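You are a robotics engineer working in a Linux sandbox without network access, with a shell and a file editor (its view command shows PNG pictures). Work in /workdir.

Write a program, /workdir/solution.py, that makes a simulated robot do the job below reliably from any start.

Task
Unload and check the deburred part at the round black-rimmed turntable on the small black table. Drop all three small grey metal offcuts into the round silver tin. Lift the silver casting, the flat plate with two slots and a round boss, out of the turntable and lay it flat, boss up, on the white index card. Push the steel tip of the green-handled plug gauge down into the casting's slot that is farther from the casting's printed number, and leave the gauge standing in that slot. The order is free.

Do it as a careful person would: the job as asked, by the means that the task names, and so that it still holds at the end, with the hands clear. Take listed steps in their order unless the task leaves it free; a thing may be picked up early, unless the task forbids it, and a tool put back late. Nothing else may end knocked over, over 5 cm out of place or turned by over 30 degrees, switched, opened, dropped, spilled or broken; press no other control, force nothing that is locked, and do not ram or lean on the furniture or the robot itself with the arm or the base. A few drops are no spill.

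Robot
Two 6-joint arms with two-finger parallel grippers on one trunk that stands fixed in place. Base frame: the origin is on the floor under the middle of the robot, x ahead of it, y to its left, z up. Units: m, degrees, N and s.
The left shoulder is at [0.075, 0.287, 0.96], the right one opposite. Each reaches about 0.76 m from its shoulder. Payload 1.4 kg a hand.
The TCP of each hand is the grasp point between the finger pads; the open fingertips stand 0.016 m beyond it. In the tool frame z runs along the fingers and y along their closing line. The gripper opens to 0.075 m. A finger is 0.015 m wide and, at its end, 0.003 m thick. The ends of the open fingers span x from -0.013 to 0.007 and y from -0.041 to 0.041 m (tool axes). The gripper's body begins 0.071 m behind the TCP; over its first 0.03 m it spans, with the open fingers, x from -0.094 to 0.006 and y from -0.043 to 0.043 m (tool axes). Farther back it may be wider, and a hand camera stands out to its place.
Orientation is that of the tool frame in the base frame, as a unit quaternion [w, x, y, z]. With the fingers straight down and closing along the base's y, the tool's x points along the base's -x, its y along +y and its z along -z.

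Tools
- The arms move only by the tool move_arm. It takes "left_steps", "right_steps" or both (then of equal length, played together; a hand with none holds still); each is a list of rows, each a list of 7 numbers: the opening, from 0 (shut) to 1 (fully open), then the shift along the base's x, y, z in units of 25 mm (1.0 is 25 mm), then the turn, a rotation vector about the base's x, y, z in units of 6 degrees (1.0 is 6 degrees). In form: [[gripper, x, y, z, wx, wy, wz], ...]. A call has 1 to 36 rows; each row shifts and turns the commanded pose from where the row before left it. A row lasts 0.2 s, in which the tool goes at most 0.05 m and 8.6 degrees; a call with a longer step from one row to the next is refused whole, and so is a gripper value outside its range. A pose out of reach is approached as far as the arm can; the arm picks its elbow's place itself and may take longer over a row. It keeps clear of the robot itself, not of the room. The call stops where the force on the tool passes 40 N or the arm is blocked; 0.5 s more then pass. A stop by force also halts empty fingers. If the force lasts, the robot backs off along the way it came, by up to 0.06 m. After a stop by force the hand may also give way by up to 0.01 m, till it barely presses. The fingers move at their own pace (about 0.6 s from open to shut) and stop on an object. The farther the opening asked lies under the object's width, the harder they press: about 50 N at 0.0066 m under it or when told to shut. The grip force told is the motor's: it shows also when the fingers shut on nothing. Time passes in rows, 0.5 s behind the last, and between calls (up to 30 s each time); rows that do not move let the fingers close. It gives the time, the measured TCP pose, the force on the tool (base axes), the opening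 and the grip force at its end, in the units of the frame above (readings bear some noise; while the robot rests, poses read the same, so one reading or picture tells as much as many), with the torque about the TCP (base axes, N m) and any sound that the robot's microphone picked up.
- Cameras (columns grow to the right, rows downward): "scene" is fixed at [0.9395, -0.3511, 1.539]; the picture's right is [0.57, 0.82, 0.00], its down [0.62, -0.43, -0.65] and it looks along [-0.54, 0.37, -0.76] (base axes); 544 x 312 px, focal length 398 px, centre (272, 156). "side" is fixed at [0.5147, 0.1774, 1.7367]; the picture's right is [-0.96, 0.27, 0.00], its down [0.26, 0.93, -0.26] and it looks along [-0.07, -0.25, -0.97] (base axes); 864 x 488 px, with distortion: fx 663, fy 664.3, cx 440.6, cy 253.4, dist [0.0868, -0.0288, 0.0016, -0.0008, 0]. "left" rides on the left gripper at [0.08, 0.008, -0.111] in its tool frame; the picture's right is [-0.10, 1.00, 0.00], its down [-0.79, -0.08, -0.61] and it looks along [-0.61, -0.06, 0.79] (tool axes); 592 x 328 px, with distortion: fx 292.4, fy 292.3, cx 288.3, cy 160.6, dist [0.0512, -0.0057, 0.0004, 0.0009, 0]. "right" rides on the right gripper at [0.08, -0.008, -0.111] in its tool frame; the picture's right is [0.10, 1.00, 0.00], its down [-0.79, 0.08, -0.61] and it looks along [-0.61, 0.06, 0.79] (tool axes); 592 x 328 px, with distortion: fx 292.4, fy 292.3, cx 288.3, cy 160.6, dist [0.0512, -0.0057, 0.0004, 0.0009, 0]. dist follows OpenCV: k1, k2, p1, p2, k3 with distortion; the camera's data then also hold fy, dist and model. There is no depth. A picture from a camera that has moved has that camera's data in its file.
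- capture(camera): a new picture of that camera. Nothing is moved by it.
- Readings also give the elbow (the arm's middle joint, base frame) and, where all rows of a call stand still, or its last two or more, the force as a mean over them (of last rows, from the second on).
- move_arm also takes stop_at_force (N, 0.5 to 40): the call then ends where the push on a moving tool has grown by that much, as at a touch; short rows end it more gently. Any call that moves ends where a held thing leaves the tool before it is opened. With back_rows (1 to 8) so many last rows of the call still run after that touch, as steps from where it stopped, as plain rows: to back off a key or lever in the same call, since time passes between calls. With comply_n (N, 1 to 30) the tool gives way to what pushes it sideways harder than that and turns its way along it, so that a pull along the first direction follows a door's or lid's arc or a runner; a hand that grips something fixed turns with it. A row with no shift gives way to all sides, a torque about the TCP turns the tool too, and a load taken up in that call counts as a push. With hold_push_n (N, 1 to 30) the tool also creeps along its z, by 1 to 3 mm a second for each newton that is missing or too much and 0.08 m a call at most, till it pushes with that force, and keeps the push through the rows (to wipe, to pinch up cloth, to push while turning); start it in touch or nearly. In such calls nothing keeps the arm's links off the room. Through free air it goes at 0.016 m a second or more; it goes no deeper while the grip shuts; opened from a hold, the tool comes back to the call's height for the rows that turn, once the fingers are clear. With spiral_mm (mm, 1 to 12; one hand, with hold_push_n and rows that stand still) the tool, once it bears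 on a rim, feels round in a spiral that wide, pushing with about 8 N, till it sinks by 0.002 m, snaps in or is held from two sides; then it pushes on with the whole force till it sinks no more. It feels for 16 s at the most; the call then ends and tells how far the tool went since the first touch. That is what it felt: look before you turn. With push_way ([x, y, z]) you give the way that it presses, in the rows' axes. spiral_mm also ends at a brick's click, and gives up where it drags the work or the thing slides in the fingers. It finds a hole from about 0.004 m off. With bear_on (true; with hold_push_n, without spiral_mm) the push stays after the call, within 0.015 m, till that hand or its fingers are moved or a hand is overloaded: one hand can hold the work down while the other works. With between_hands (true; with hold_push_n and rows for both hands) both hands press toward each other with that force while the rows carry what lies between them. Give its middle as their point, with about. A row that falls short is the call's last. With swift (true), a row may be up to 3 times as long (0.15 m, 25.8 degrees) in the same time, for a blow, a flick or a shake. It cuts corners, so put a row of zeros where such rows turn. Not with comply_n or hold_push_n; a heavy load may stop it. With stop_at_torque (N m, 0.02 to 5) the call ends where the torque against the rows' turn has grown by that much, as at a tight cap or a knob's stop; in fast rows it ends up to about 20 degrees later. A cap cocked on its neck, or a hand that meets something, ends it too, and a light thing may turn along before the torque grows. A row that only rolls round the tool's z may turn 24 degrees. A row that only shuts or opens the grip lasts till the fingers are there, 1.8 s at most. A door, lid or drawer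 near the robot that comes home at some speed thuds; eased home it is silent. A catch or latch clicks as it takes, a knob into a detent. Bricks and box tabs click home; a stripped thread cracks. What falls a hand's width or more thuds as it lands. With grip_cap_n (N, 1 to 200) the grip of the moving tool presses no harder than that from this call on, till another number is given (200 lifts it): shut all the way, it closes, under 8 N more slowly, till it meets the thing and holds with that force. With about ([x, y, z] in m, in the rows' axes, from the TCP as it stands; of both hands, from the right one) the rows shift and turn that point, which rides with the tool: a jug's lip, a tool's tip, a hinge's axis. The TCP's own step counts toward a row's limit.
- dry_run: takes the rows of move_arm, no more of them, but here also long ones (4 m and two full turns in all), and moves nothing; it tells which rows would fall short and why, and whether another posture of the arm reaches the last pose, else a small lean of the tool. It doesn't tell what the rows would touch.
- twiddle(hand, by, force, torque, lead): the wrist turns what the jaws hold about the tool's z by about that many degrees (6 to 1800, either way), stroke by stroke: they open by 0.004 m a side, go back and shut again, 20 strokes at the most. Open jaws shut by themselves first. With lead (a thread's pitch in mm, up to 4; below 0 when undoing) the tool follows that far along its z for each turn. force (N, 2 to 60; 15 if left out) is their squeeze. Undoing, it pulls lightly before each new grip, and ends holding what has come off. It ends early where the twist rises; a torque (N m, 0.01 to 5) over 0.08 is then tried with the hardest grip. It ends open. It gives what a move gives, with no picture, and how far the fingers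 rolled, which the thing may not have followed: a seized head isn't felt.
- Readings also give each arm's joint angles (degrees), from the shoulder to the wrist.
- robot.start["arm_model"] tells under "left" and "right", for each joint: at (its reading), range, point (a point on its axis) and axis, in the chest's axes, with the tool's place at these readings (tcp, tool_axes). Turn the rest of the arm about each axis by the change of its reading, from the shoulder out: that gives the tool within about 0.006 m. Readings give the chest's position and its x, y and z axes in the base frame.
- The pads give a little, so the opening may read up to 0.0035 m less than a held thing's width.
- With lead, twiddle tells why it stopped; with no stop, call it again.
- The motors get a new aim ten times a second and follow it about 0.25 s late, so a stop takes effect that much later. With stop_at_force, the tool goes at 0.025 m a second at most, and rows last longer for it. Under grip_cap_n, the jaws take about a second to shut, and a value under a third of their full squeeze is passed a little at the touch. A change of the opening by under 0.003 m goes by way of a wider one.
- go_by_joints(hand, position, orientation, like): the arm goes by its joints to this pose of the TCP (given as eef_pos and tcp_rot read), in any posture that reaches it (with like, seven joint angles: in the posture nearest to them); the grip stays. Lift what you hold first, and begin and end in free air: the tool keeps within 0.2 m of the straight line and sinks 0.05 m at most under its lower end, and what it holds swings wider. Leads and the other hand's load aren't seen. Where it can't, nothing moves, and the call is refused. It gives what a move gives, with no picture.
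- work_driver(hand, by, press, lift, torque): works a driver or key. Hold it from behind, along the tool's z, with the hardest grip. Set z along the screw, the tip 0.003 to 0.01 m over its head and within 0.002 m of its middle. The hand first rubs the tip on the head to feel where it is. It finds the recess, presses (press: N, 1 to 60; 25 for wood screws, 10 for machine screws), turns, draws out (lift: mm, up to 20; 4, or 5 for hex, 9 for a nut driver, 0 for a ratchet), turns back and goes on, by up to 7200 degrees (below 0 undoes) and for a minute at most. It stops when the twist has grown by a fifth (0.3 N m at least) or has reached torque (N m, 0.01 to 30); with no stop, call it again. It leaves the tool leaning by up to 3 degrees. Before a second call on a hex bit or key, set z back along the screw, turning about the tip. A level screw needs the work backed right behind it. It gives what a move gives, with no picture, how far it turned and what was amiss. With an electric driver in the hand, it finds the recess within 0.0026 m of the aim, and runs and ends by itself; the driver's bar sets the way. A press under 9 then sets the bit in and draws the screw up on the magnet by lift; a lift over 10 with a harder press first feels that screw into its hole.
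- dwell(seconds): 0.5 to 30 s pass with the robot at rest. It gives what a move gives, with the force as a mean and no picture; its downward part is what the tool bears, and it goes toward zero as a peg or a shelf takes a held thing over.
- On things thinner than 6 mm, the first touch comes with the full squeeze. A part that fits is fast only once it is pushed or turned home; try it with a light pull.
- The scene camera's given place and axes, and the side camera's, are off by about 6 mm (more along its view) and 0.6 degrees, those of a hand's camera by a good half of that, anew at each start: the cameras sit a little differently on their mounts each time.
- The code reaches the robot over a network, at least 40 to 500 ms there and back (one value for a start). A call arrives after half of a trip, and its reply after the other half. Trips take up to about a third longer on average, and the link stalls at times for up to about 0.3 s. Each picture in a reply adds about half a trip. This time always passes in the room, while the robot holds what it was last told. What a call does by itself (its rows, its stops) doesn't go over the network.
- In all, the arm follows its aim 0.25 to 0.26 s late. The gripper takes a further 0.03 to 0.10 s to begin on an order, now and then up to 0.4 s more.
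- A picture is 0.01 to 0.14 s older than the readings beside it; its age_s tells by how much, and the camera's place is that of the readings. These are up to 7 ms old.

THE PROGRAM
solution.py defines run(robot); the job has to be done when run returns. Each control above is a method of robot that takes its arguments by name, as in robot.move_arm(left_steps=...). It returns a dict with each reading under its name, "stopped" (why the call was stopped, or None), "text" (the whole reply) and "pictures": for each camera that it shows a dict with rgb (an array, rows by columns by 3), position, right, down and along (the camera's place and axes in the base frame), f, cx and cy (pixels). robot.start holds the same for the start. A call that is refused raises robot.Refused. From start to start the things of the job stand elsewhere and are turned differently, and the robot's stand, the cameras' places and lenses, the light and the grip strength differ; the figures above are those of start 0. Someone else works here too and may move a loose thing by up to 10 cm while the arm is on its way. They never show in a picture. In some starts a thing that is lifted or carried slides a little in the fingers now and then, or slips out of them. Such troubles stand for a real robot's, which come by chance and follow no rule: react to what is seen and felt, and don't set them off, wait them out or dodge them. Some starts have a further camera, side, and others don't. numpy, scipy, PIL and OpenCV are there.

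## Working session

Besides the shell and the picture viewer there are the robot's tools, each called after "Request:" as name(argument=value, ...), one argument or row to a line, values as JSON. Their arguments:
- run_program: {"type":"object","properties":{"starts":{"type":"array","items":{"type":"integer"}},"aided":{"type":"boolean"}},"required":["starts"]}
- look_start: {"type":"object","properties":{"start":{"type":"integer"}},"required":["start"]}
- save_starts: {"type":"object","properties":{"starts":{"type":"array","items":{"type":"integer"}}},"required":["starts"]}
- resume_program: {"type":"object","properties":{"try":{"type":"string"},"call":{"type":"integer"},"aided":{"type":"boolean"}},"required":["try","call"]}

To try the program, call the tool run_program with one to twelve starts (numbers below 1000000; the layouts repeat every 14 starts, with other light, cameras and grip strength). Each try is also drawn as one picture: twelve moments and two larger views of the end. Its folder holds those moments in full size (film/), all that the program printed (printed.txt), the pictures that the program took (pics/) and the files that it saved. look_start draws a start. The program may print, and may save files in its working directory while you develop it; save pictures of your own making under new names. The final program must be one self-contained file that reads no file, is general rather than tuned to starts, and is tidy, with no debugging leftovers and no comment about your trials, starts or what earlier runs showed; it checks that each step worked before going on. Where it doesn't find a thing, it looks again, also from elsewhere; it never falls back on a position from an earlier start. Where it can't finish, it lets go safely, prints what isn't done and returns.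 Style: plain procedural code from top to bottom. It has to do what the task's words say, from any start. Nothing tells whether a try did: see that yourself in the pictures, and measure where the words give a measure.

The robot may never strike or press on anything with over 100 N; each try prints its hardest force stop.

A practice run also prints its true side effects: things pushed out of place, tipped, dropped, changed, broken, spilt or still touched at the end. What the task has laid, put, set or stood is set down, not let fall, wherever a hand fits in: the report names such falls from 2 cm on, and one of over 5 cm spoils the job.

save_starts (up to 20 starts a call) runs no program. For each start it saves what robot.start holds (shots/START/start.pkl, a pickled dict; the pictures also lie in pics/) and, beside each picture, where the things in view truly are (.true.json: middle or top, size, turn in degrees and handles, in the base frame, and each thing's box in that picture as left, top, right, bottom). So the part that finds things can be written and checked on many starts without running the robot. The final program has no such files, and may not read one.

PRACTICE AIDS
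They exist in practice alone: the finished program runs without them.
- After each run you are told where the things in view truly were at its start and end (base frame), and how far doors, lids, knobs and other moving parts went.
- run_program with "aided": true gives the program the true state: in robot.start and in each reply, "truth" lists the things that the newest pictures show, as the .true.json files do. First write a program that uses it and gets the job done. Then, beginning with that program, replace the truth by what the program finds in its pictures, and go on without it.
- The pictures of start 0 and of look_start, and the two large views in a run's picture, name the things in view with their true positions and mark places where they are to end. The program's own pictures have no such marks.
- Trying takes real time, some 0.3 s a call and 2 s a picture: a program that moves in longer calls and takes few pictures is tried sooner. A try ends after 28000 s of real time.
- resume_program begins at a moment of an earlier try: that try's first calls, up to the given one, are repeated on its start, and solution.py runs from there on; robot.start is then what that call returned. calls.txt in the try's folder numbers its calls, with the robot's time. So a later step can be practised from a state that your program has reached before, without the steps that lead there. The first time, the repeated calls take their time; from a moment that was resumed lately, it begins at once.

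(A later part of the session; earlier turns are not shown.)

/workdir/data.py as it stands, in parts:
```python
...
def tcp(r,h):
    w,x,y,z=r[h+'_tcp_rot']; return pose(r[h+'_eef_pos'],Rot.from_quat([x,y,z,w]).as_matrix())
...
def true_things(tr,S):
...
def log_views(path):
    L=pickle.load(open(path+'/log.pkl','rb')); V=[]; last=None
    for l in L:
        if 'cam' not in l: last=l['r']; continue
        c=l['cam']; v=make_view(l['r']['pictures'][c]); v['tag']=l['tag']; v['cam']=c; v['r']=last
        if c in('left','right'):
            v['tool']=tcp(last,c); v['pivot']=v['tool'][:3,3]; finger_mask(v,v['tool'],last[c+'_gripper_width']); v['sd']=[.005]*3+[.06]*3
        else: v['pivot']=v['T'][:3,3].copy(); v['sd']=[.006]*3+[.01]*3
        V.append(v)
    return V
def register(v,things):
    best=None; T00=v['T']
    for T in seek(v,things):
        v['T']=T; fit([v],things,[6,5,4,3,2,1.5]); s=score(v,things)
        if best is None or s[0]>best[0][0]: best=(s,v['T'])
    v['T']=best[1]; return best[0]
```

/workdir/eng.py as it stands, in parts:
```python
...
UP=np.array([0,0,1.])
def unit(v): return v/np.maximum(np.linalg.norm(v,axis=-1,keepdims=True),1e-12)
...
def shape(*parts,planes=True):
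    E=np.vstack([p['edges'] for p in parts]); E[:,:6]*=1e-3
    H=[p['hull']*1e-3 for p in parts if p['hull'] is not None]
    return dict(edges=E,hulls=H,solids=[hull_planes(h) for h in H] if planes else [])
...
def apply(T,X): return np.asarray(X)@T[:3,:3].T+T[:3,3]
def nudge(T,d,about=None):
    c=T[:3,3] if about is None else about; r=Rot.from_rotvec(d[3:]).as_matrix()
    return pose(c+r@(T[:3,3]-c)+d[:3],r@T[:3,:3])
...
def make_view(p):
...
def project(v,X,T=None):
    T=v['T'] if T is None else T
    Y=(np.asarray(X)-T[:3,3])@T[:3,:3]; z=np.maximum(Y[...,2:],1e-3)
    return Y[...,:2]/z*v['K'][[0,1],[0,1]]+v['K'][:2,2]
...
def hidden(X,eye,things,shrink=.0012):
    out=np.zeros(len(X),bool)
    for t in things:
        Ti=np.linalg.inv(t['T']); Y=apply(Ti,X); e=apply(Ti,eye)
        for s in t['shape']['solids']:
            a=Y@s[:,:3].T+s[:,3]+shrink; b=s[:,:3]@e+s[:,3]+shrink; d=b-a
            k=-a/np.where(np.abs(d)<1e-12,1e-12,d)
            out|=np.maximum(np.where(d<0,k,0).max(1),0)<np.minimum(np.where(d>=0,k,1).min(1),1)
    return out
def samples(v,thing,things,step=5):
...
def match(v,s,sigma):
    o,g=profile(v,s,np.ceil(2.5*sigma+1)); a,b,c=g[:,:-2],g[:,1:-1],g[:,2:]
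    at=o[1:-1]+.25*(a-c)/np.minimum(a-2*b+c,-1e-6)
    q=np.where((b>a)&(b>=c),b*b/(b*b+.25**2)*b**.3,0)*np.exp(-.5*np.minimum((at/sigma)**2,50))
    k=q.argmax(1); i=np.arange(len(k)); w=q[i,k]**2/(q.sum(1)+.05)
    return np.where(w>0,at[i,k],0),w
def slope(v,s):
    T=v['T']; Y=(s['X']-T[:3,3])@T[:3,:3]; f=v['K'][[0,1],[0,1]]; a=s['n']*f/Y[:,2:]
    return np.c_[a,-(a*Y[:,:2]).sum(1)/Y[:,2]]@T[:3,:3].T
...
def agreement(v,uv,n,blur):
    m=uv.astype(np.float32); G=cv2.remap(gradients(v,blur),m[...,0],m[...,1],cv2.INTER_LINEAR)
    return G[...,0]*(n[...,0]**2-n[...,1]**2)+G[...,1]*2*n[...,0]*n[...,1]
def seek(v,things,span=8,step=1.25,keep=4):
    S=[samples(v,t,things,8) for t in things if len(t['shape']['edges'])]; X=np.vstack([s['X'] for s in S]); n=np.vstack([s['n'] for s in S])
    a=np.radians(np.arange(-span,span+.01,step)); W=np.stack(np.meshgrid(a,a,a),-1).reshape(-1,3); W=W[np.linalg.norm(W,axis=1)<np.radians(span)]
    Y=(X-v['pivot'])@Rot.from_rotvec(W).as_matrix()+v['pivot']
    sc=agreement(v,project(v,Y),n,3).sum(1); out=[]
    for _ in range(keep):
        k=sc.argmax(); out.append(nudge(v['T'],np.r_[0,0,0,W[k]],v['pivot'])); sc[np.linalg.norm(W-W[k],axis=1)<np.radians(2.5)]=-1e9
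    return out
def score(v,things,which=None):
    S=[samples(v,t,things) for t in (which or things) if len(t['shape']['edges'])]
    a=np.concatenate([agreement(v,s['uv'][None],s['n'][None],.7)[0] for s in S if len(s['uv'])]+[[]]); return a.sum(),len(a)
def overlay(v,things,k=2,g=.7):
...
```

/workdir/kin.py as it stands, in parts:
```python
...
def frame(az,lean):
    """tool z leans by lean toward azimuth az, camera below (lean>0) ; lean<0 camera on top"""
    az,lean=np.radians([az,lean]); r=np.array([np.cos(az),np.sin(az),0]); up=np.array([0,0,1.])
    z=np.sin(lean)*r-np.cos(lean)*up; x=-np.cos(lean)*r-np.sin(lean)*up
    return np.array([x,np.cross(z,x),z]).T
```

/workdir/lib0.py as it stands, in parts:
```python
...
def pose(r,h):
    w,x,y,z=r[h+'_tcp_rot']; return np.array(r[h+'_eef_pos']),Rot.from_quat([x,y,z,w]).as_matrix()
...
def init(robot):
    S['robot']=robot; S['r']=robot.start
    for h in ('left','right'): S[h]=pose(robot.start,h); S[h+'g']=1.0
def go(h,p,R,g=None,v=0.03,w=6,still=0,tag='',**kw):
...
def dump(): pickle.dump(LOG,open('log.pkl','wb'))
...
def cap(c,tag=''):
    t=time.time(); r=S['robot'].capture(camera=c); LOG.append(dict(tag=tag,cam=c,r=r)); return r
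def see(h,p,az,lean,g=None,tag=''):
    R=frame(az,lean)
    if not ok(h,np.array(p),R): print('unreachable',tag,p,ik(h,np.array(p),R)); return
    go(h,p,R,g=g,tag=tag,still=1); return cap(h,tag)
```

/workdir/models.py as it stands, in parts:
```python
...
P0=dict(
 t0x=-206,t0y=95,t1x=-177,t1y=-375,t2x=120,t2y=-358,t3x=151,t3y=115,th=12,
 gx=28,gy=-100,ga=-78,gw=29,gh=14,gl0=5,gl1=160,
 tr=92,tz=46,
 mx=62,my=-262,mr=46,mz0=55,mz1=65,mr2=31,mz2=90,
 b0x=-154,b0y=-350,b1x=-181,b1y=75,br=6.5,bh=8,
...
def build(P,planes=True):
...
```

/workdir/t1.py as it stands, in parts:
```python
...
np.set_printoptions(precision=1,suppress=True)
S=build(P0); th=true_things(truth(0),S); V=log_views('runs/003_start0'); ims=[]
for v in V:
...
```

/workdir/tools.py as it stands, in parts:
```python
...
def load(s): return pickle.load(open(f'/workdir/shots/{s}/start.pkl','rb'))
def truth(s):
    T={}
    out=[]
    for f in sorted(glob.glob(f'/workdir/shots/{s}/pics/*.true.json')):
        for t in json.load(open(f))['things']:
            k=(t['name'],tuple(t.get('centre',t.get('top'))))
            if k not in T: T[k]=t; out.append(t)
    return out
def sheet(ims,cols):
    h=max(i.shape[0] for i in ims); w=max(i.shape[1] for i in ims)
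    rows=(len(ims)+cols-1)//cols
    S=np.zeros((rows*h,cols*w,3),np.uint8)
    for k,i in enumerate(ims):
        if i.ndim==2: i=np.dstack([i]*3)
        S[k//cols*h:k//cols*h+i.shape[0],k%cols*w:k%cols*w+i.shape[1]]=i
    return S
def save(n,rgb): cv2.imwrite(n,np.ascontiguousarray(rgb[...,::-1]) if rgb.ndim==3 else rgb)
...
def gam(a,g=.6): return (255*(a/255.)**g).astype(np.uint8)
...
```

View /workdir/v/a.png

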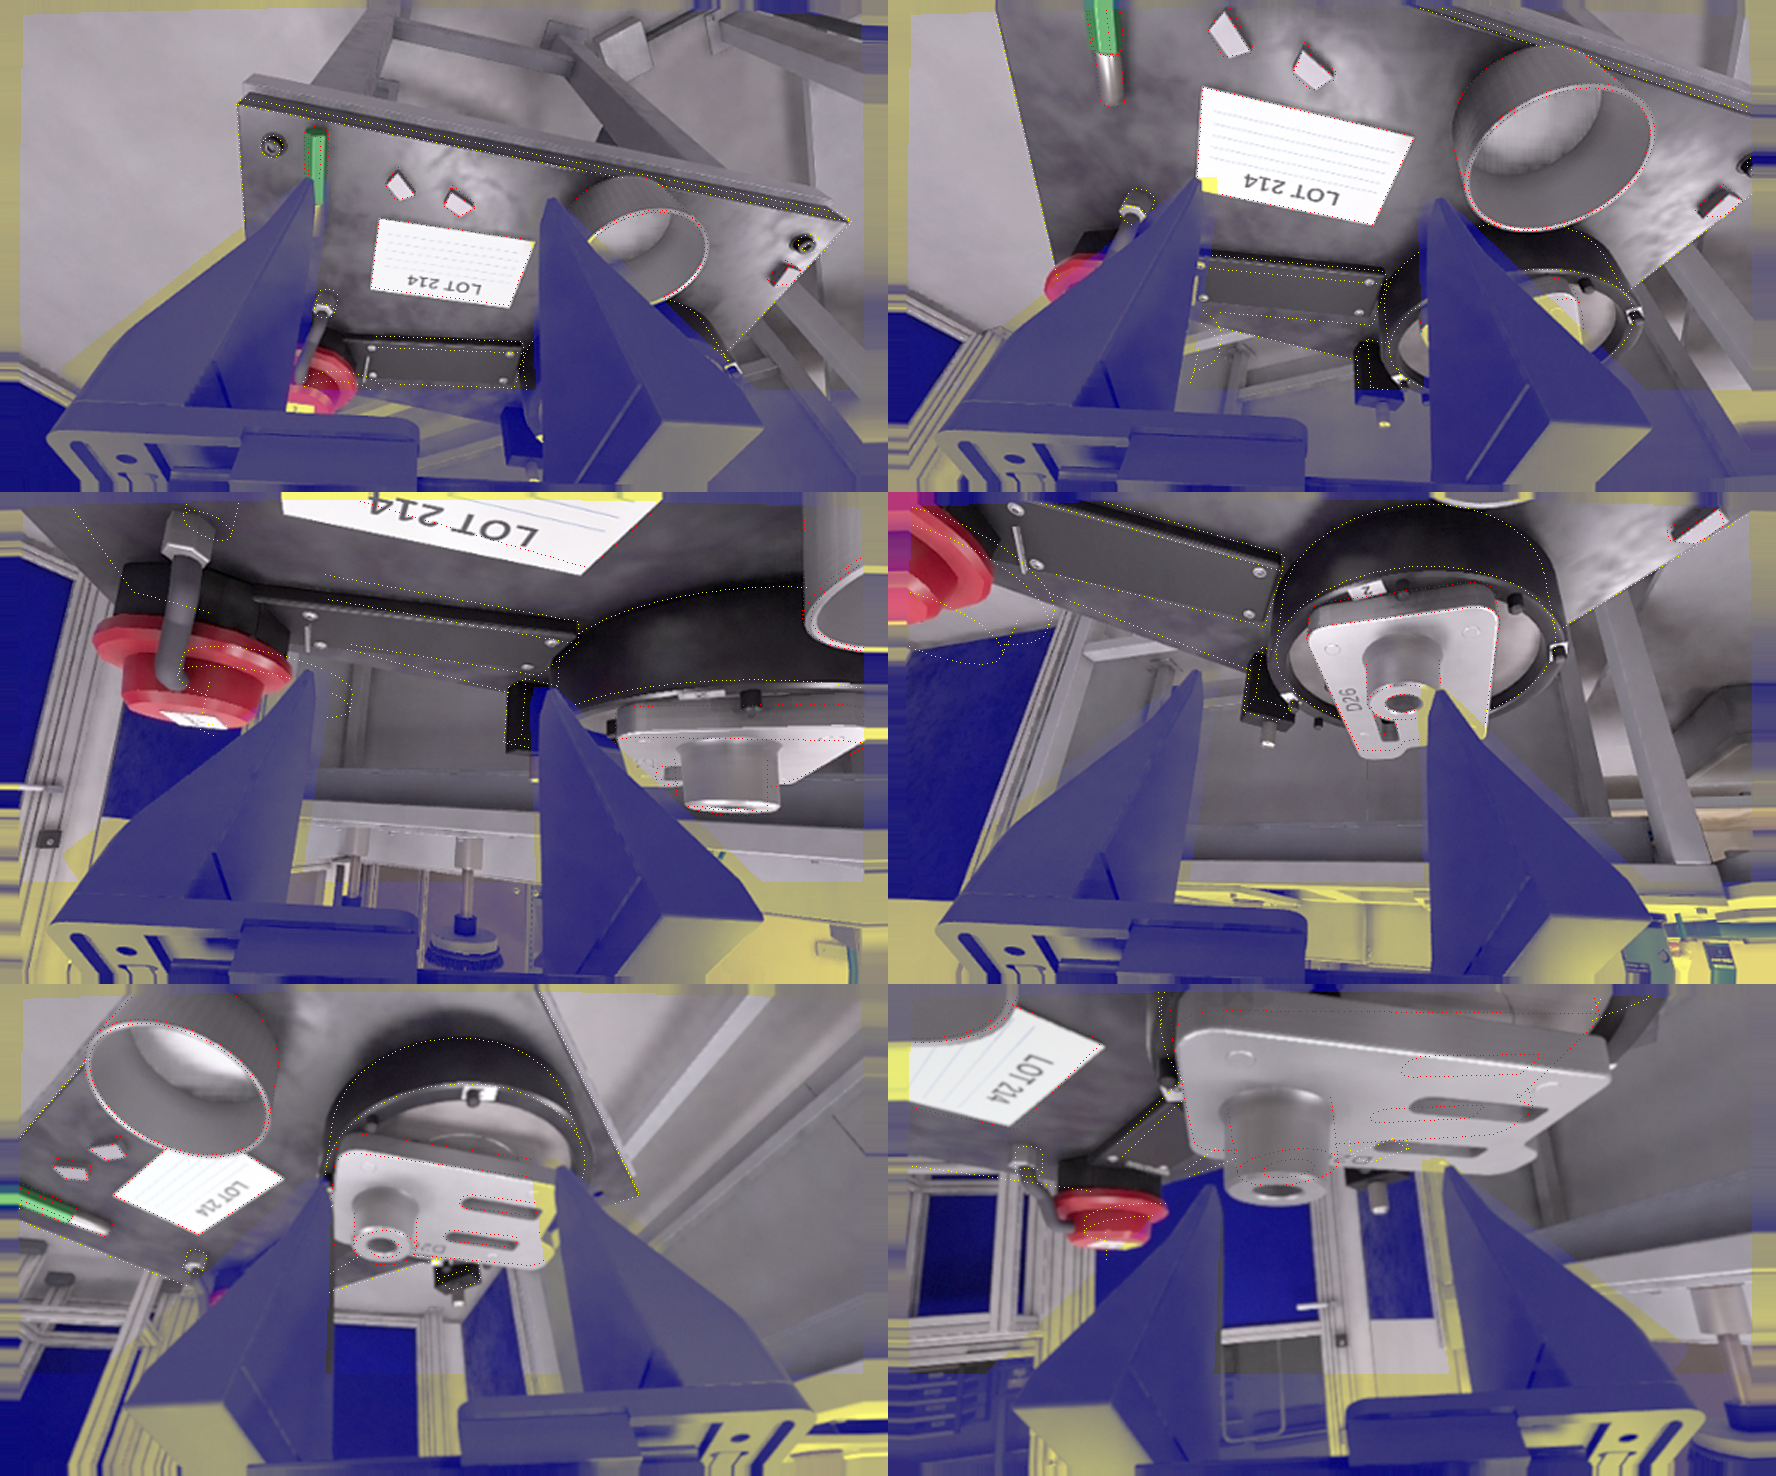

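```bash
cd /workdir; cat > calib.py <<'E'
from data import *
import sys,os
np.set_printoptions(precision=1,suppress=True,linewidth=200)
P=dict(P0); P.update(mx=62,my=-288,gx=22,gy=-109,ga=-77,gh=10,gl0=20,gl1=150,lx=-16,ly=-293,tr=92,tz=52,kx=0,ky=0,kz=0,ka=0,kb=0,kc=0)
if os.path.exists('P.json'): P.update(json.load(open('P.json')))
def cast_T(T0,P): return T0@nudge(np.eye(4),np.r_[P['kx']*1e-3,P['ky']*1e-3,P['kz']*1e-3,np.radians([P['ka'],P['kb'],P['kc']])])
def setup():
    S=build(P); G=[]
    th=true_things(truth(0),S); G.append((th,[v for v in log_views('runs/003_start0') if v['cam'] in('left','right')]))
    for s in range(14):
        d=load(s); V=[]
        for c in ('side',):
            v=make_view(d['pictures'][c]); v['pivot']=v['T'][:3,3].copy(); v['sd']=[.006]*3+[.01]*3; v['tag']=f'{s}{c}'; v['cam']=c; V.append(v)
        G.append((true_things(truth(s),S),V))
    for th,V in G:
        for t in th:
            if t['name']=='casting': t['T']=cast_T(t['T0'],P)
        for v in V:
            if v['cam']=='side':
                best=None
                for T in seek(v,th,2,.25,2):
                    v['T']=T; fit([v],th,[4,3,2,1.5]); s=score(v,th)
                    if best is None or s[0]>best[0]: best=(s[0],v['T'])
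                v['T']=best[1]
            else: register(v,th)
    return G
if __name__=='__main__':
  G=setup(); keys=list(P)
  for sg in eval(sys.argv[1]):
    S=build(P); D={k:build({**P,k:P[k]+.01},False) for k in keys if k[0]!='k'}
    dE={n:np.stack([(D[k][n]['edges'][:,:6]-S[n]['edges'][:,:6])/.01 if k in D else 0*S[n]['edges'][:,:6] for k in keys],-1) for n in S}
    H=np.eye(len(keys))/4**2; b=np.zeros(len(keys)); tot=0
    for th,V in G:
        for t in th:
            t['shape']=S[t['name']]
            if t['name']=='casting': t['T']=cast_T(t['T0'],P)
        for v in V:
            Js=[];Jc=[];rs=[];ws=[]
            for t in th:
                s=samples(v,t,th,4)
                if not len(s['X']): continue
                r,w=match(v,s,sg*(1 if v['cam']!='side' else .6)); g=slope(v,s); d=dE[t['name']][s['j']]; f=s['fr'][:,None,None]
                J=np.einsum('ni,nik->nk',g@t['T'][:3,:3],d[:,:3]*(1-f)+d[:,3:]*f)
                if t['name']=='casting':
                    R=t['T0'][:3,:3]; i=keys.index('kx'); J[:,i:i+3]=g@R*1e-3; J[:,i+3:i+6]=np.radians(np.cross(s['X']-t['T'][:3,3],g)@R)
                    J[:,i:i+2]=0; J[:,i+5]=0
                Js.append(J); Jc.append(-np.c_[g,np.cross(s['X']-v['pivot'],g)]); rs.append(r); ws.append(w)
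            J,C,r,w=np.vstack(Js),np.vstack(Jc),np.concatenate(rs),np.concatenate(ws); tot+=w.sum(); w=w/(1+(sg/2)**2)
            W=1/np.array(v['sd'])**2; Hc=C.T@(C*w[:,None])+np.diag(W); bc=C.T@(w*r)-W*gap(v['T'],v['T0'],v['pivot']); X=J.T@(C*w[:,None])
            H+=J.T@(J*w[:,None])-X@np.linalg.solve(Hc,X.T); b+=J.T@(w*r)-X@np.linalg.solve(Hc,bc); v['_']=(Hc,bc,X)
    d=np.linalg.solve(H,b)
    for k,x in zip(keys,d): P[k]=round(P[k]+float(x),3)
    for k in ('sr0','cr2','cr3'): P[k]=float(np.clip(P[k],.5,14 if k!='sr0' else 6.5))
    for th,V in G:
        for v in V: Hc,bc,X=v['_']; v['T']=nudge(v['T'],np.linalg.solve(Hc,bc-X.T@d),v['pivot'])
    print(sg,round(tot),end='; ')
  json.dump(P,open('P.json','w')); print({k:round(x,1) for k,x in P.items()})
  th,V=G[0]; S=build(P)
  for t in th: t['shape']=S[t['name']]
  for v in V:
    g=gap(v['T'],v['T0'],v['pivot']); print(v['tag'],v['cam'],np.round(score(v,th)),g[:3]*1e3,np.degrees(g[3:]),'tool',np.degrees(g[3:])@v['tool'][:3,:3])
  save('v/a.png',sheet([overlay(v,th,1.5)[:400] for v in V if v['tag'] in sys.argv[2].split(',')],2))
E
time python3 calib.py "[6,6,6,5,5,5,4,4,4,3,3,3,3,2,2,2]" a >/dev/null; time python3 calib.py "[4,4,3,3,3,3,2,2,2,1.5,1.5,1.5]" e2,e3,e4,i,j,d
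```

```text
4 19862; 4 18479; 3 20793; 3 19350; 3 20828; 3 19379; 2 21407; 2 19961; 2 21491; 1.5 19766; 1.5 21364; 1.5 19847; {'t0x': -206.4, 't0y': 92.5, 't1x': -176.7, 't1y': -375.3, 't2x': 119.4, 't2y': -356.2, 't3x': 151.8, 't3y': 115.4, 'th': -0.2, 'gx': 22.9, 'gy': -107.9, 'ga': -78.3, 'gw': 29.3, 'gh': 8.8, 'gl0': 10.3, 'gl1': 139.4, 'tr': 96.3, 'tz': 48.0, 'mx': 59.5, 'my': -292.8, 'mr': 41.1, 'mz0': 44.0, 'mz1': 51.1, 'mr2': 27.6, 'mz2': 77.7, 'b0x': -155.0, 'b0y': -349.3, 'b1x': -181.3, 'b1y': 68.4, 'br': 5.9, 'bh': 7.2, 'lx': -13.5, 'ly': -290.5, 'lr': 3.2, 'lh': 14.9, 'sx': 109.3, 'sy': -58.9, 'sw': 10.4, 'sl': 20.4, 'sh': 56.5, 'sa': 4.2, 'cx1': 83.5, 'cy1': 49.6, 'cr': 14.2, 'cxa': -84.8, 'cya': 18.7, 'cxb': -66.2, 'cyb': 7.1, 'cxc': -60.3, 'cr2': 3.8, 'ch': 14.4, 'cr3': 12.6, 'bx': 48.4, 'by': 0.6, 'bra': 21.0, 'brb': 19.1, 'bh2': 44.6, 'bri': 9.4, 's0': -53.2, 's1': 1.1, 'sy0': 19.9, 'sw0': 6.5, 'sr0': 4.7, 'nr0': 41.9, 'nr1': 45.0, 'nh': 49.8, 'nri': 45.0, 'pr': 2.9, 'pl': 29.4, 'oa': 11.3, 'ob': 7.0, 'oc': 6.6, 'od': 8.0, 'kx': 0.0, 'ky': 0.0, 'kz': 0.7, 'ka': 0.3, 'kb': 3.9, 'kc': 0.0}
a right [405. 523.] [ 3.9 -2.6 -5. ] [-0.8  2.  -0.6] tool [0.5 2.1 0.6]
b right [606. 782.] [ 3.7 -3.4 -7. ] [-1.   2.3 -0.7] tool [0.5 2.5 0.6]
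c right [356. 473.] [ 2.5  0.4 -5.3] [-0.8  2.2 -0.5] tool [0.6 2.2 0.5]
d right [301. 436.] [ 2.   1.2 -5.7] [-0.6  2.6 -0.4] tool [0.4 2.6 0.4]
e right [509. 693.] [ 3.5 -2.2 -8.9] [-0.9  2.5 -0.9] tool [0.6 2.6 0.7]
e2 right [454. 688.] [  5.6  -2.9 -11.3] [-0.7  2.7 -0.5] tool [0.3 2.7 0.4]
e3 right [482. 676.] [  5.3  -3.1 -11.3] [-1.1  2.2 -0.5] tool [0.3 2.5 0.4]
e4 right [290. 436.] [ 2.  -3.5 -7.3] [-1.1  2.  -0.1] tool [ 2.1 -0.7 -0.3]
e5 right [450. 635.] [ 3.  -3.3 -6.8] [-0.6  2.2 -0.7] tool [1.1 2.1 0.5]
e6 right [332. 449.] [-0.4 -0.5 -7.4] [-0.7  2.5 -0.6] tool [-2.4  0.7  1.1]
f right [220. 282.] [ 3.7  4.2 -5.3] [ 0.   2.1 -0.2] tool [-0.6  2.   0.3]
g left [446. 608.] [-1.3  3.2 -4.1] [ 1.9  3.2 -0.7] tool [-0.2  3.7  0.7]
h left [585. 738.] [-0.2  2.9 -9.5] [ 1.8  3.3 -0.9] tool [0.1 3.7 1. ]
i left [223. 666.] [ 2.1  3.8 -3.1] [ 4.2  2.2 -2. ] tool [-1.3  3.8  3.3]
j left [195. 576.] [ 3.5  4.5 -2.7] [ 5.8  1.8 -2.2] tool [-1.5  4.3  4.6]
k left [611. 845.] [ 2.3  7.6 -9.6] [ 2.5  2.8 -0.6] tool [-0.2  3.7  0.7]
l left [203. 277.] [-0.6  3.8 -1.9] [ 1.9  3.5 -0.9] tool [-0.2  3.9  0.9]
real	2m6.037s
user	2m6.870s
sys	0m2.851s

real	1m45.781s
user	1m40.824s
sys	0m2.590s
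```

View /workdir/v/a.png

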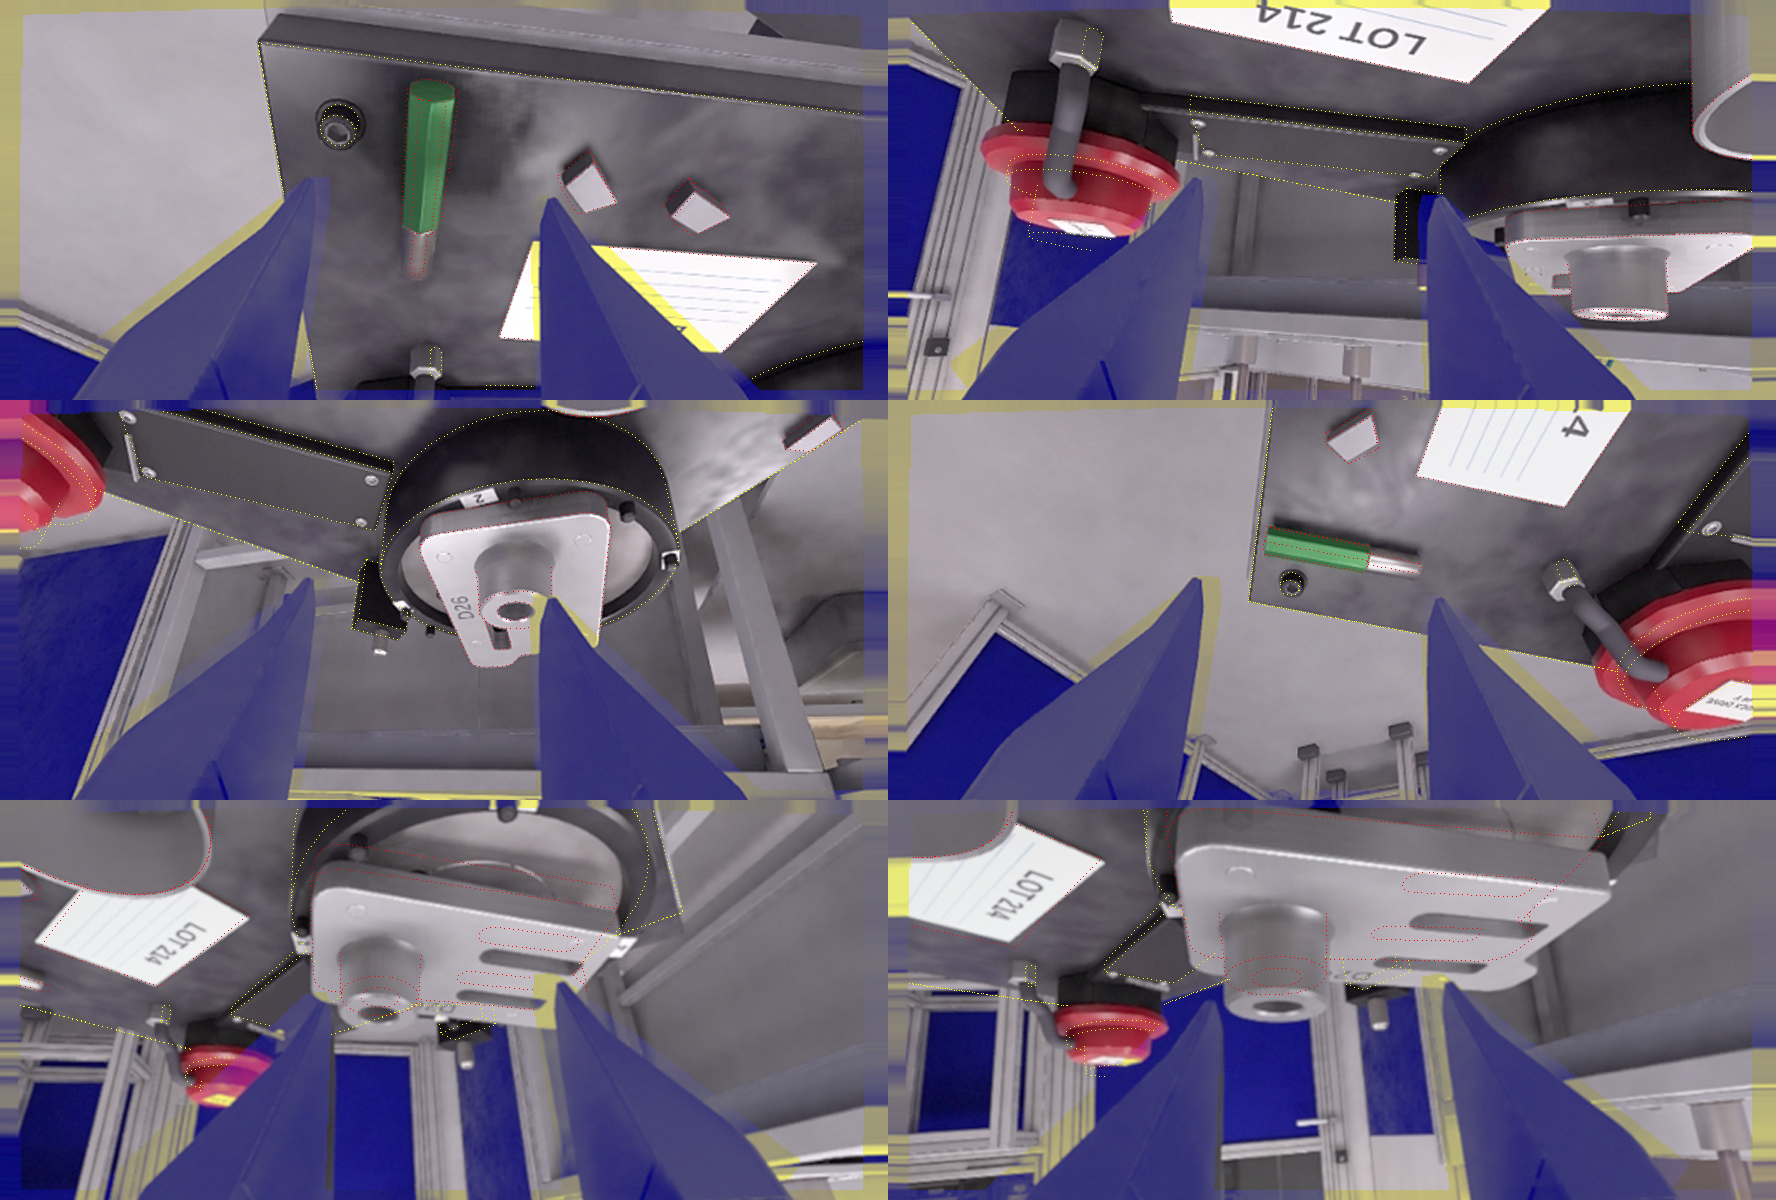

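```bash
cd /workdir
python3 - <<'E'
s=open('eng.py').read()
i=s.index('def seek'); j=s.index('def score')
s=s[:i]+'''def seek(v,things,sd,keep=4,n=1500):
    S=[samples(v,t,things,10) for t in things if len(t['shape']['edges'])]; X=np.vstack([s['X'] for s in S]); nn=np.vstack([s['n'] for s in S])
    rng=np.random.default_rng(0); sd=np.array(sd); D=np.zeros((1,6))
    for blur,k in ((5,1),(3,.35),(2,.15)):
        D=D[np.arange(n)%len(D)]+rng.normal(size=(n,6))*sd*k
        uv=project(v,(X-v['pivot']-D[:,None,:3])@Rot.from_rotvec(D[:,3:]).as_matrix()+v['pivot'])
        sc=agreement(v,uv,nn,blur).sum(1); o=np.argsort(-sc)[:150]; pick=[]
        for i in o:
            if all(np.abs(uv[i]-uv[j]).mean()>blur for j in pick): pick.append(i)
            if len(pick)==(12 if blur>2 else keep): break
        D=D[pick]
    return [nudge(v['T'],d,v['pivot']) for d in D]
'''+s[j:]
s=s.replace('''        for s in t['shape']['solids']:
''','''        for s,h in zip(t['shape']['solids'],t['shape']['hulls']):
            c=h.mean(0)
            if not (np.linalg.norm(np.cross(unit(Y-e),c-e),axis=1)<np.linalg.norm(h-c,axis=1).max()).any(): continue
''')
open('eng.py','w').write(s)
s=open('data.py').read()
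s=s.replace("for T in seek(v,things):","v['T']=nudge(v['T0'],np.r_[0,0,-.008,np.radians(3)*np.cross(UP,unit(v['pivot']*[1,1,0]-[.06,.3 if v['cam']=='left' else -.3,0]))],v['pivot'])\n    for T in seek(v,things,[.005]*3+[.025]*3):").replace("[6,5,4,3,2,1.5]","[3,2,1.5]").replace("v['sd']=[.005]*3+[.06]*3","v['sd']=[.01]*3+[.06]*3")
open('data.py','w').write(s)
s=open('calib.py').read()
s=s.replace("seek(v,th,2,.25,2)","seek(v,th,v['sd'],2)").replace("    d=np.linalg.solve(H,b)\n","    for k in ('nri','ob','gl0','gl1'): H[keys.index(k),keys.index(k)]+=1e9\n    d=.7*np.linalg.solve(H,b)\n").replace("np.linalg.solve(Hc,bc-X.T@d)","np.linalg.solve(Hc,.7*bc-X.T@d)")
s=s.replace("    for k in ('sr0'","    P['nri']=P['nr1']-2\n    for k in ('sr0'")
open('calib.py','w').write(s)
import json
P=json.load(open('P.json')); P.update(th=14,lr=8,lx=-14,ly=-295,lh=18,pr=6.2,nri=43,mr=47,mz0=36,mz1=43,mr2=33,mz2=67,gl0=15,gl1=140,sw=14,sl=20,ch=15.5,bh2=45.5,kz=0,kb=3.3)
json.dump(P,open('P.json','w'))
E
time python3 calib.py "[3,3,2,2,2,2,1.5,1.5,1.5,1.2,1.2,1.2,1,1,1]" e2,e4,i,j
```

```text
3 19388; 3 19713; 2 20537; 2 20679; 2 20735; 2 20799; 1.5 20635; 1.5 20657; 1.5 20703; 1.2 20113; 1.2 20168; 1.2 20205; 1 19447; 1 19536; 1 19573; {'t0x': -205.7, 't0y': 92.3, 't1x': -176.9, 't1y': -374.8, 't2x': 119.1, 't2y': -355.9, 't3x': 152.0, 't3y': 115.1, 'th': 25.2, 'gx': 23.1, 'gy': -108.1, 'ga': -78.4, 'gw': 29.1, 'gh': 8.6, 'gl0': 15.0, 'gl1': 140.0, 'tr': 96.8, 'tz': 48.5, 'mx': 61.5, 'my': -298.5, 'mr': 48.0, 'mz0': 32.2, 'mz1': 38.4, 'mr2': 32.2, 'mz2': 62.5, 'b0x': -155.5, 'b0y': -348.8, 'b1x': -181.4, 'b1y': 68.2, 'br': 6.1, 'bh': 8.0, 'lx': -11.6, 'ly': -295.9, 'lr': 8.4, 'lh': 14.5, 'sx': 109.2, 'sy': -59.1, 'sw': 10.4, 'sl': 20.2, 'sh': 56.5, 'sa': 4.2, 'cx1': 83.6, 'cy1': 49.7, 'cr':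 14.8, 'cxa': -84.6, 'cya': 18.5, 'cxb': -65.8, 'cyb': 6.9, 'cxc': -60.1, 'cr2': 5.1, 'ch': 14.7, 'cr3': 12.7, 'bx': 48.3, 'by': 0.6, 'bra': 20.6, 'brb': 19.5, 'bh2': 44.5, 'bri': 9.0, 's0': -53.0, 's1': 1.2, 'sy0': 19.9, 'sw0': 6.5, 'sr0': 4.4, 'nr0': 42.1, 'nr1': 45.2, 'nh': 49.5, 'nri': 43.2, 'pr': 4.7, 'pl': 29.2, 'oa': 11.2, 'ob': 7.0, 'oc': 6.9, 'od': 8.0, 'kx': 0.0, 'ky': 0.0, 'kz': 0.8, 'ka': 0.1, 'kb': 3.9, 'kc': 0.0}
a right [467. 578.] [ 3.8 -2.3 -5.6] [-0.8  1.9 -0.6] tool [0.5 2.  0.6]
b right [585. 760.] [ 3.6 -3.7 -7.3] [-0.9  2.2 -0.6] tool [0.4 2.4 0.6]
c right [423. 546.] [ 2.8 -0.  -6.5] [-0.5  2.  -0.4] tool [0.3 2.  0.4]
d right [363. 508.] [ 2.6  1.2 -6.8] [-0.3  2.3 -0.4] tool [0.2 2.3 0.3]
e right [471. 643.] [ 3.7 -2.7 -9.4] [-0.7  2.4 -0.8] tool [0.4 2.5 0.7]
e2 right [488. 680.] [  6.   -3.1 -11.7] [-0.5  2.6 -0.3] tool [0.  2.7 0.4]
e3 right [469. 602.] [  5.3  -3.1 -11.1] [-1.1  2.3 -0.5] tool [0.3 2.6 0.4]
e4 right [291. 400.] [ 2.2 -4.  -7.2] [-0.8  2.1 -0.1] tool [ 2.2 -0.4 -0.2]
e5 right [463. 636.] [ 3.6 -4.  -7.3] [-0.4  2.2 -0.5] tool [0.9 2.1 0.3]
e6 right [304. 407.] [-0.6 -0.3 -7.7] [-0.8  2.4 -0.7] tool [-2.2  0.9  1.1]
f right [296. 360.] [ 3.2  4.  -6.2] [ 0.1  1.9 -0.3] tool [-0.6  1.8  0.3]
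g left [498. 673.] [-0.6  3.  -4.9] [ 1.9  3.1 -0.8] tool [-0.2  3.6  0.9]
h left [583. 743.] [-0.3  3.6 -8.6] [ 1.9  3.3 -1. ] tool [0.1 3.8 1.1]
i left [458. 613.] [  1.9   5.7 -12.9] [ 2.3  3.2 -0.7] tool [-0.2  3.9  1. ]
j left [470. 605.] [  4.1   5.7 -15.2] [ 2.6  3.1 -0.6] tool [-0.2  3.9  1.1]
k left [602. 838.] [ 2.1  7.9 -9.5] [ 2.5  2.8 -0.7] tool [-0.2  3.7  0.8]
l left [255. 333.] [-0.   3.2 -2.5] [ 1.9  3.4 -0.9] tool [-0.2  3.9  0.9]
real	1m50.329s
user	1m59.245s
sys	0m3.522s
```

View /workdir/v/a.png

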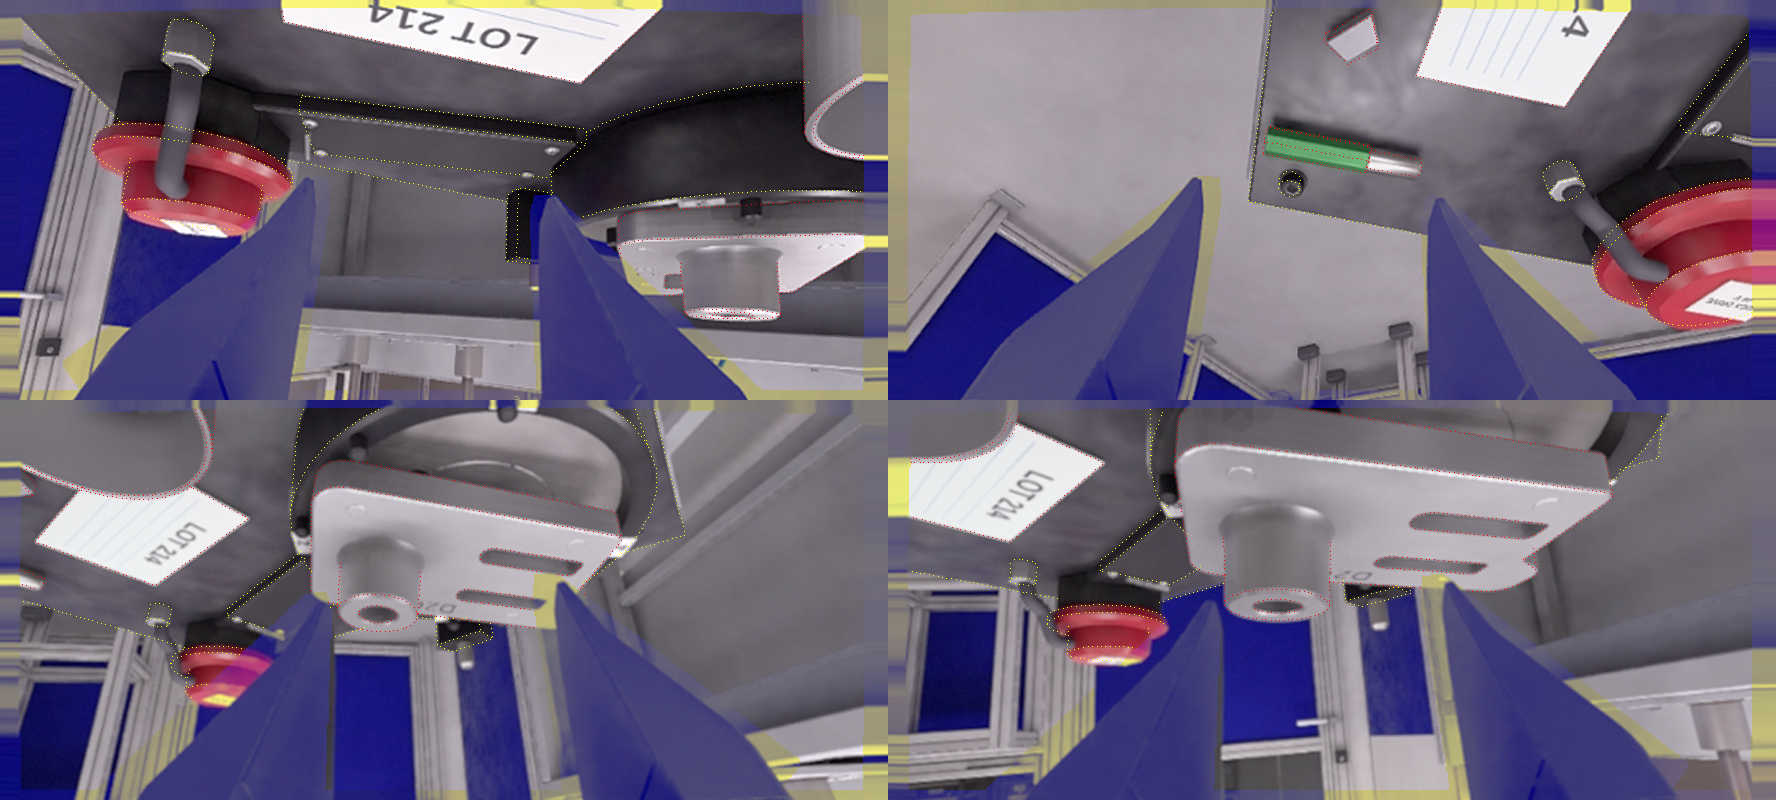

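```bash
cd /workdir; cat > t2.py <<'E'
from data import *
np.set_printoptions(precision=1,suppress=True,linewidth=200)
ims=[]
for s in range(20):
    d=load(s)
    for h in ('left','right'):
        p=d['pictures'][h]; v=make_view(p); M=np.linalg.inv(tcp(d,h))@v['T']
        if s<7: print(s,h,p['rgb'].shape[:2],p['f'],p['cx'],p['cy'],M[:3,3]*1e3,M[:3,2]*100,M[:3,0]*100)
# mean finger picture, rectified onto planes of the tool frame
out=[]
for h in ('right','left'):
  row=[]
  for sgn in (-1,1):
    acc=[]
    for s in range(20):
        d=load(s); v=make_view(d['pictures'][h]); T=tcp(d,h)
        yy,zz=np.meshgrid(sgn*np.arange(20,80,.2),np.arange(30,-60,-.2))
        m=project(v,apply(T,np.stack([0*yy,yy,zz],-1)*1e-3)).astype(np.float32)
        a=cv2.remap(v['rgb'],m[...,0],m[...,1],cv2.INTER_CUBIC).astype(float); acc.append(a)
    a=gam(np.median(acc,0).astype(np.uint8),.6)
    for y in range(20,80,10): a[::4,(y-20)*5]=(255,255,0); cv2.putText(a,str(y),((y-20)*5+2,12),0,.4,(255,255,0))
    for z in range(30,-60,-10): a[(30-z)*5,::4]=(255,255,0); cv2.putText(a,str(z),(0,(30-z)*5-2),0,.4,(255,255,0))
    out.append(a)
save('v/a.png',sheet(out,4))
E
python3 t2.py
```

```text
0 left (328, 592) 292.4 288.3 160.6 [  80.1    8.7 -111.2] [-61.   -5.9  79.1] [-9.8 99.5 -0.1]
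0 right (328, 592) 292.4 288.3 160.6 [  81.1   -7.7 -111.3] [-61.    5.9  79.1] [ 9.7 99.5  0.1]
1 left (328, 592) 292.4 288.3 160.6 [  81.3    7.6 -111.4] [-61.   -6.1  79. ] [-9.7 99.5  0.2]
1 right (328, 592) 292.4 288.3 160.6 [  79.5   -8.3 -111.2] [-61.   6.  79.] [ 9.8 99.5  0.1]
2 left (328, 592) 292.4 288.3 160.6 [  80.     7.5 -110.9] [-60.9  -6.   79.1] [-9.6 99.5  0.2]
2 right (328, 592) 292.4 288.3 160.6 [  80.1   -7.2 -111.3] [-60.9   6.   79.1] [ 9.7 99.5 -0.1]
3 left (328, 592) 292.4 288.3 160.6 [  79.6    8.1 -111.2] [-60.9  -5.8  79.1] [-9.4 99.6  0.1]
3 right (328, 592) 292.4 288.3 160.6 [  81.1   -7.5 -111. ] [-60.9   6.2  79.1] [10.  99.5 -0.1]
4 left (328, 592) 292.4 288.3 160.6 [  80.5    8.5 -111. ] [-60.9  -6.1  79.1] [-9.8 99.5  0.1]
4 right (328, 592) 292.4 288.3 160.6 [  80.7   -8.8 -111. ] [-60.8   6.   79.2] [ 9.7 99.5 -0.2]
5 left (328, 592) 292.4 288.3 160.6 [  80.7    7.4 -111.2] [-61.   -5.9  79.1] [-9.7 99.5  0. ]
5 right (328, 592) 292.4 288.3 160.6 [  79.7   -8.  -110.8] [-61.   6.  79.] [ 9.7 99.5  0. ]
6 left (328, 592) 292.4 288.3 160.6 [  80.9    8.7 -111.2] [-60.9  -5.7  79.1] [-9.6 99.5 -0.2]
6 right (328, 592) 292.4 288.3 160.6 [  80.6   -8.7 -111.1] [-61.    6.2  79. ] [ 9.9 99.5 -0.1]
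```

View /workdir/v/a.png

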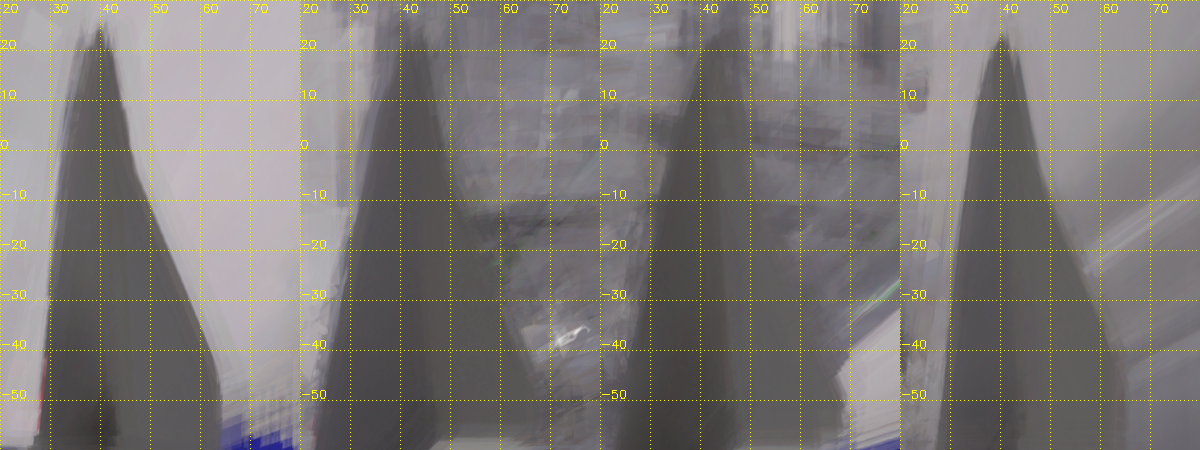

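```bash
cd /workdir; cat lib0.py > solution.py; cat >> solution.py <<'E'
def run(robot):
    init(robot)
    for g in (1,.6,.25,0):
        see('right',[0.28,-0.42,0.95],0,0,g=g,tag='own%g'%g)
    go('right',[0.35,-0.13,0.88],frame(0,0),g=0)
    see('left',[0.36,0.02,0.90],-90,52,g=1,tag='other0')
    go('right',[0.35,-0.13,0.88],frame(90,0),g=0.6); cap('left','other90')
    go('right',[0.35,-0.13,0.88],frame(0,0),g=1); cap('left','other1')
    go('left',[0.3,0.2,0.95],frame(0,10))
    see('right',[0.44,-0.12,0.9],10,0,g=1,tag='a')
    see('right',[0.53,-0.17,0.81],-80,15,tag='b')
    see('right',[0.53,-0.19,0.81],10,15,tag='b2')
    see('right',[0.53,-0.19,0.81],110,15,tag='b3')
    go('right',[0.50,-0.19,0.86],frame(20,0))
    see('right',[0.50,-0.19,0.82],-75,-35,tag='c')
    see('right',[0.50,-0.19,0.86],20,10,tag='c2')
    p=np.array([0.61,-0.07,0.83]); R=frame(20,45)
    see('right',p,20,45,tag='d')
    for k in range(3):
        r=robot.dwell(seconds=1.5); print('dwell',np.round((pose(r,'right')[0]-p)*1e3,1))
    for ax in range(3):
        for d in (2,2,2,2,-2,-2,-2,-2,-2,-2,2,2):
            p=p.copy(); p[ax]+=d*1e-3; go('right',p,R,tag='s%d'%ax)
    go('right',[0.35,-0.3,0.92],frame(0,10))
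    see('left',[0.50,0.15,0.89],-15,15,tag='g')
    see('left',[0.63,0.12,0.88],-20,45,tag='h')
    see('left',[0.55,0.0,0.88],-35,35,tag='i')
    dump()
E
```

```text
(no output)
```

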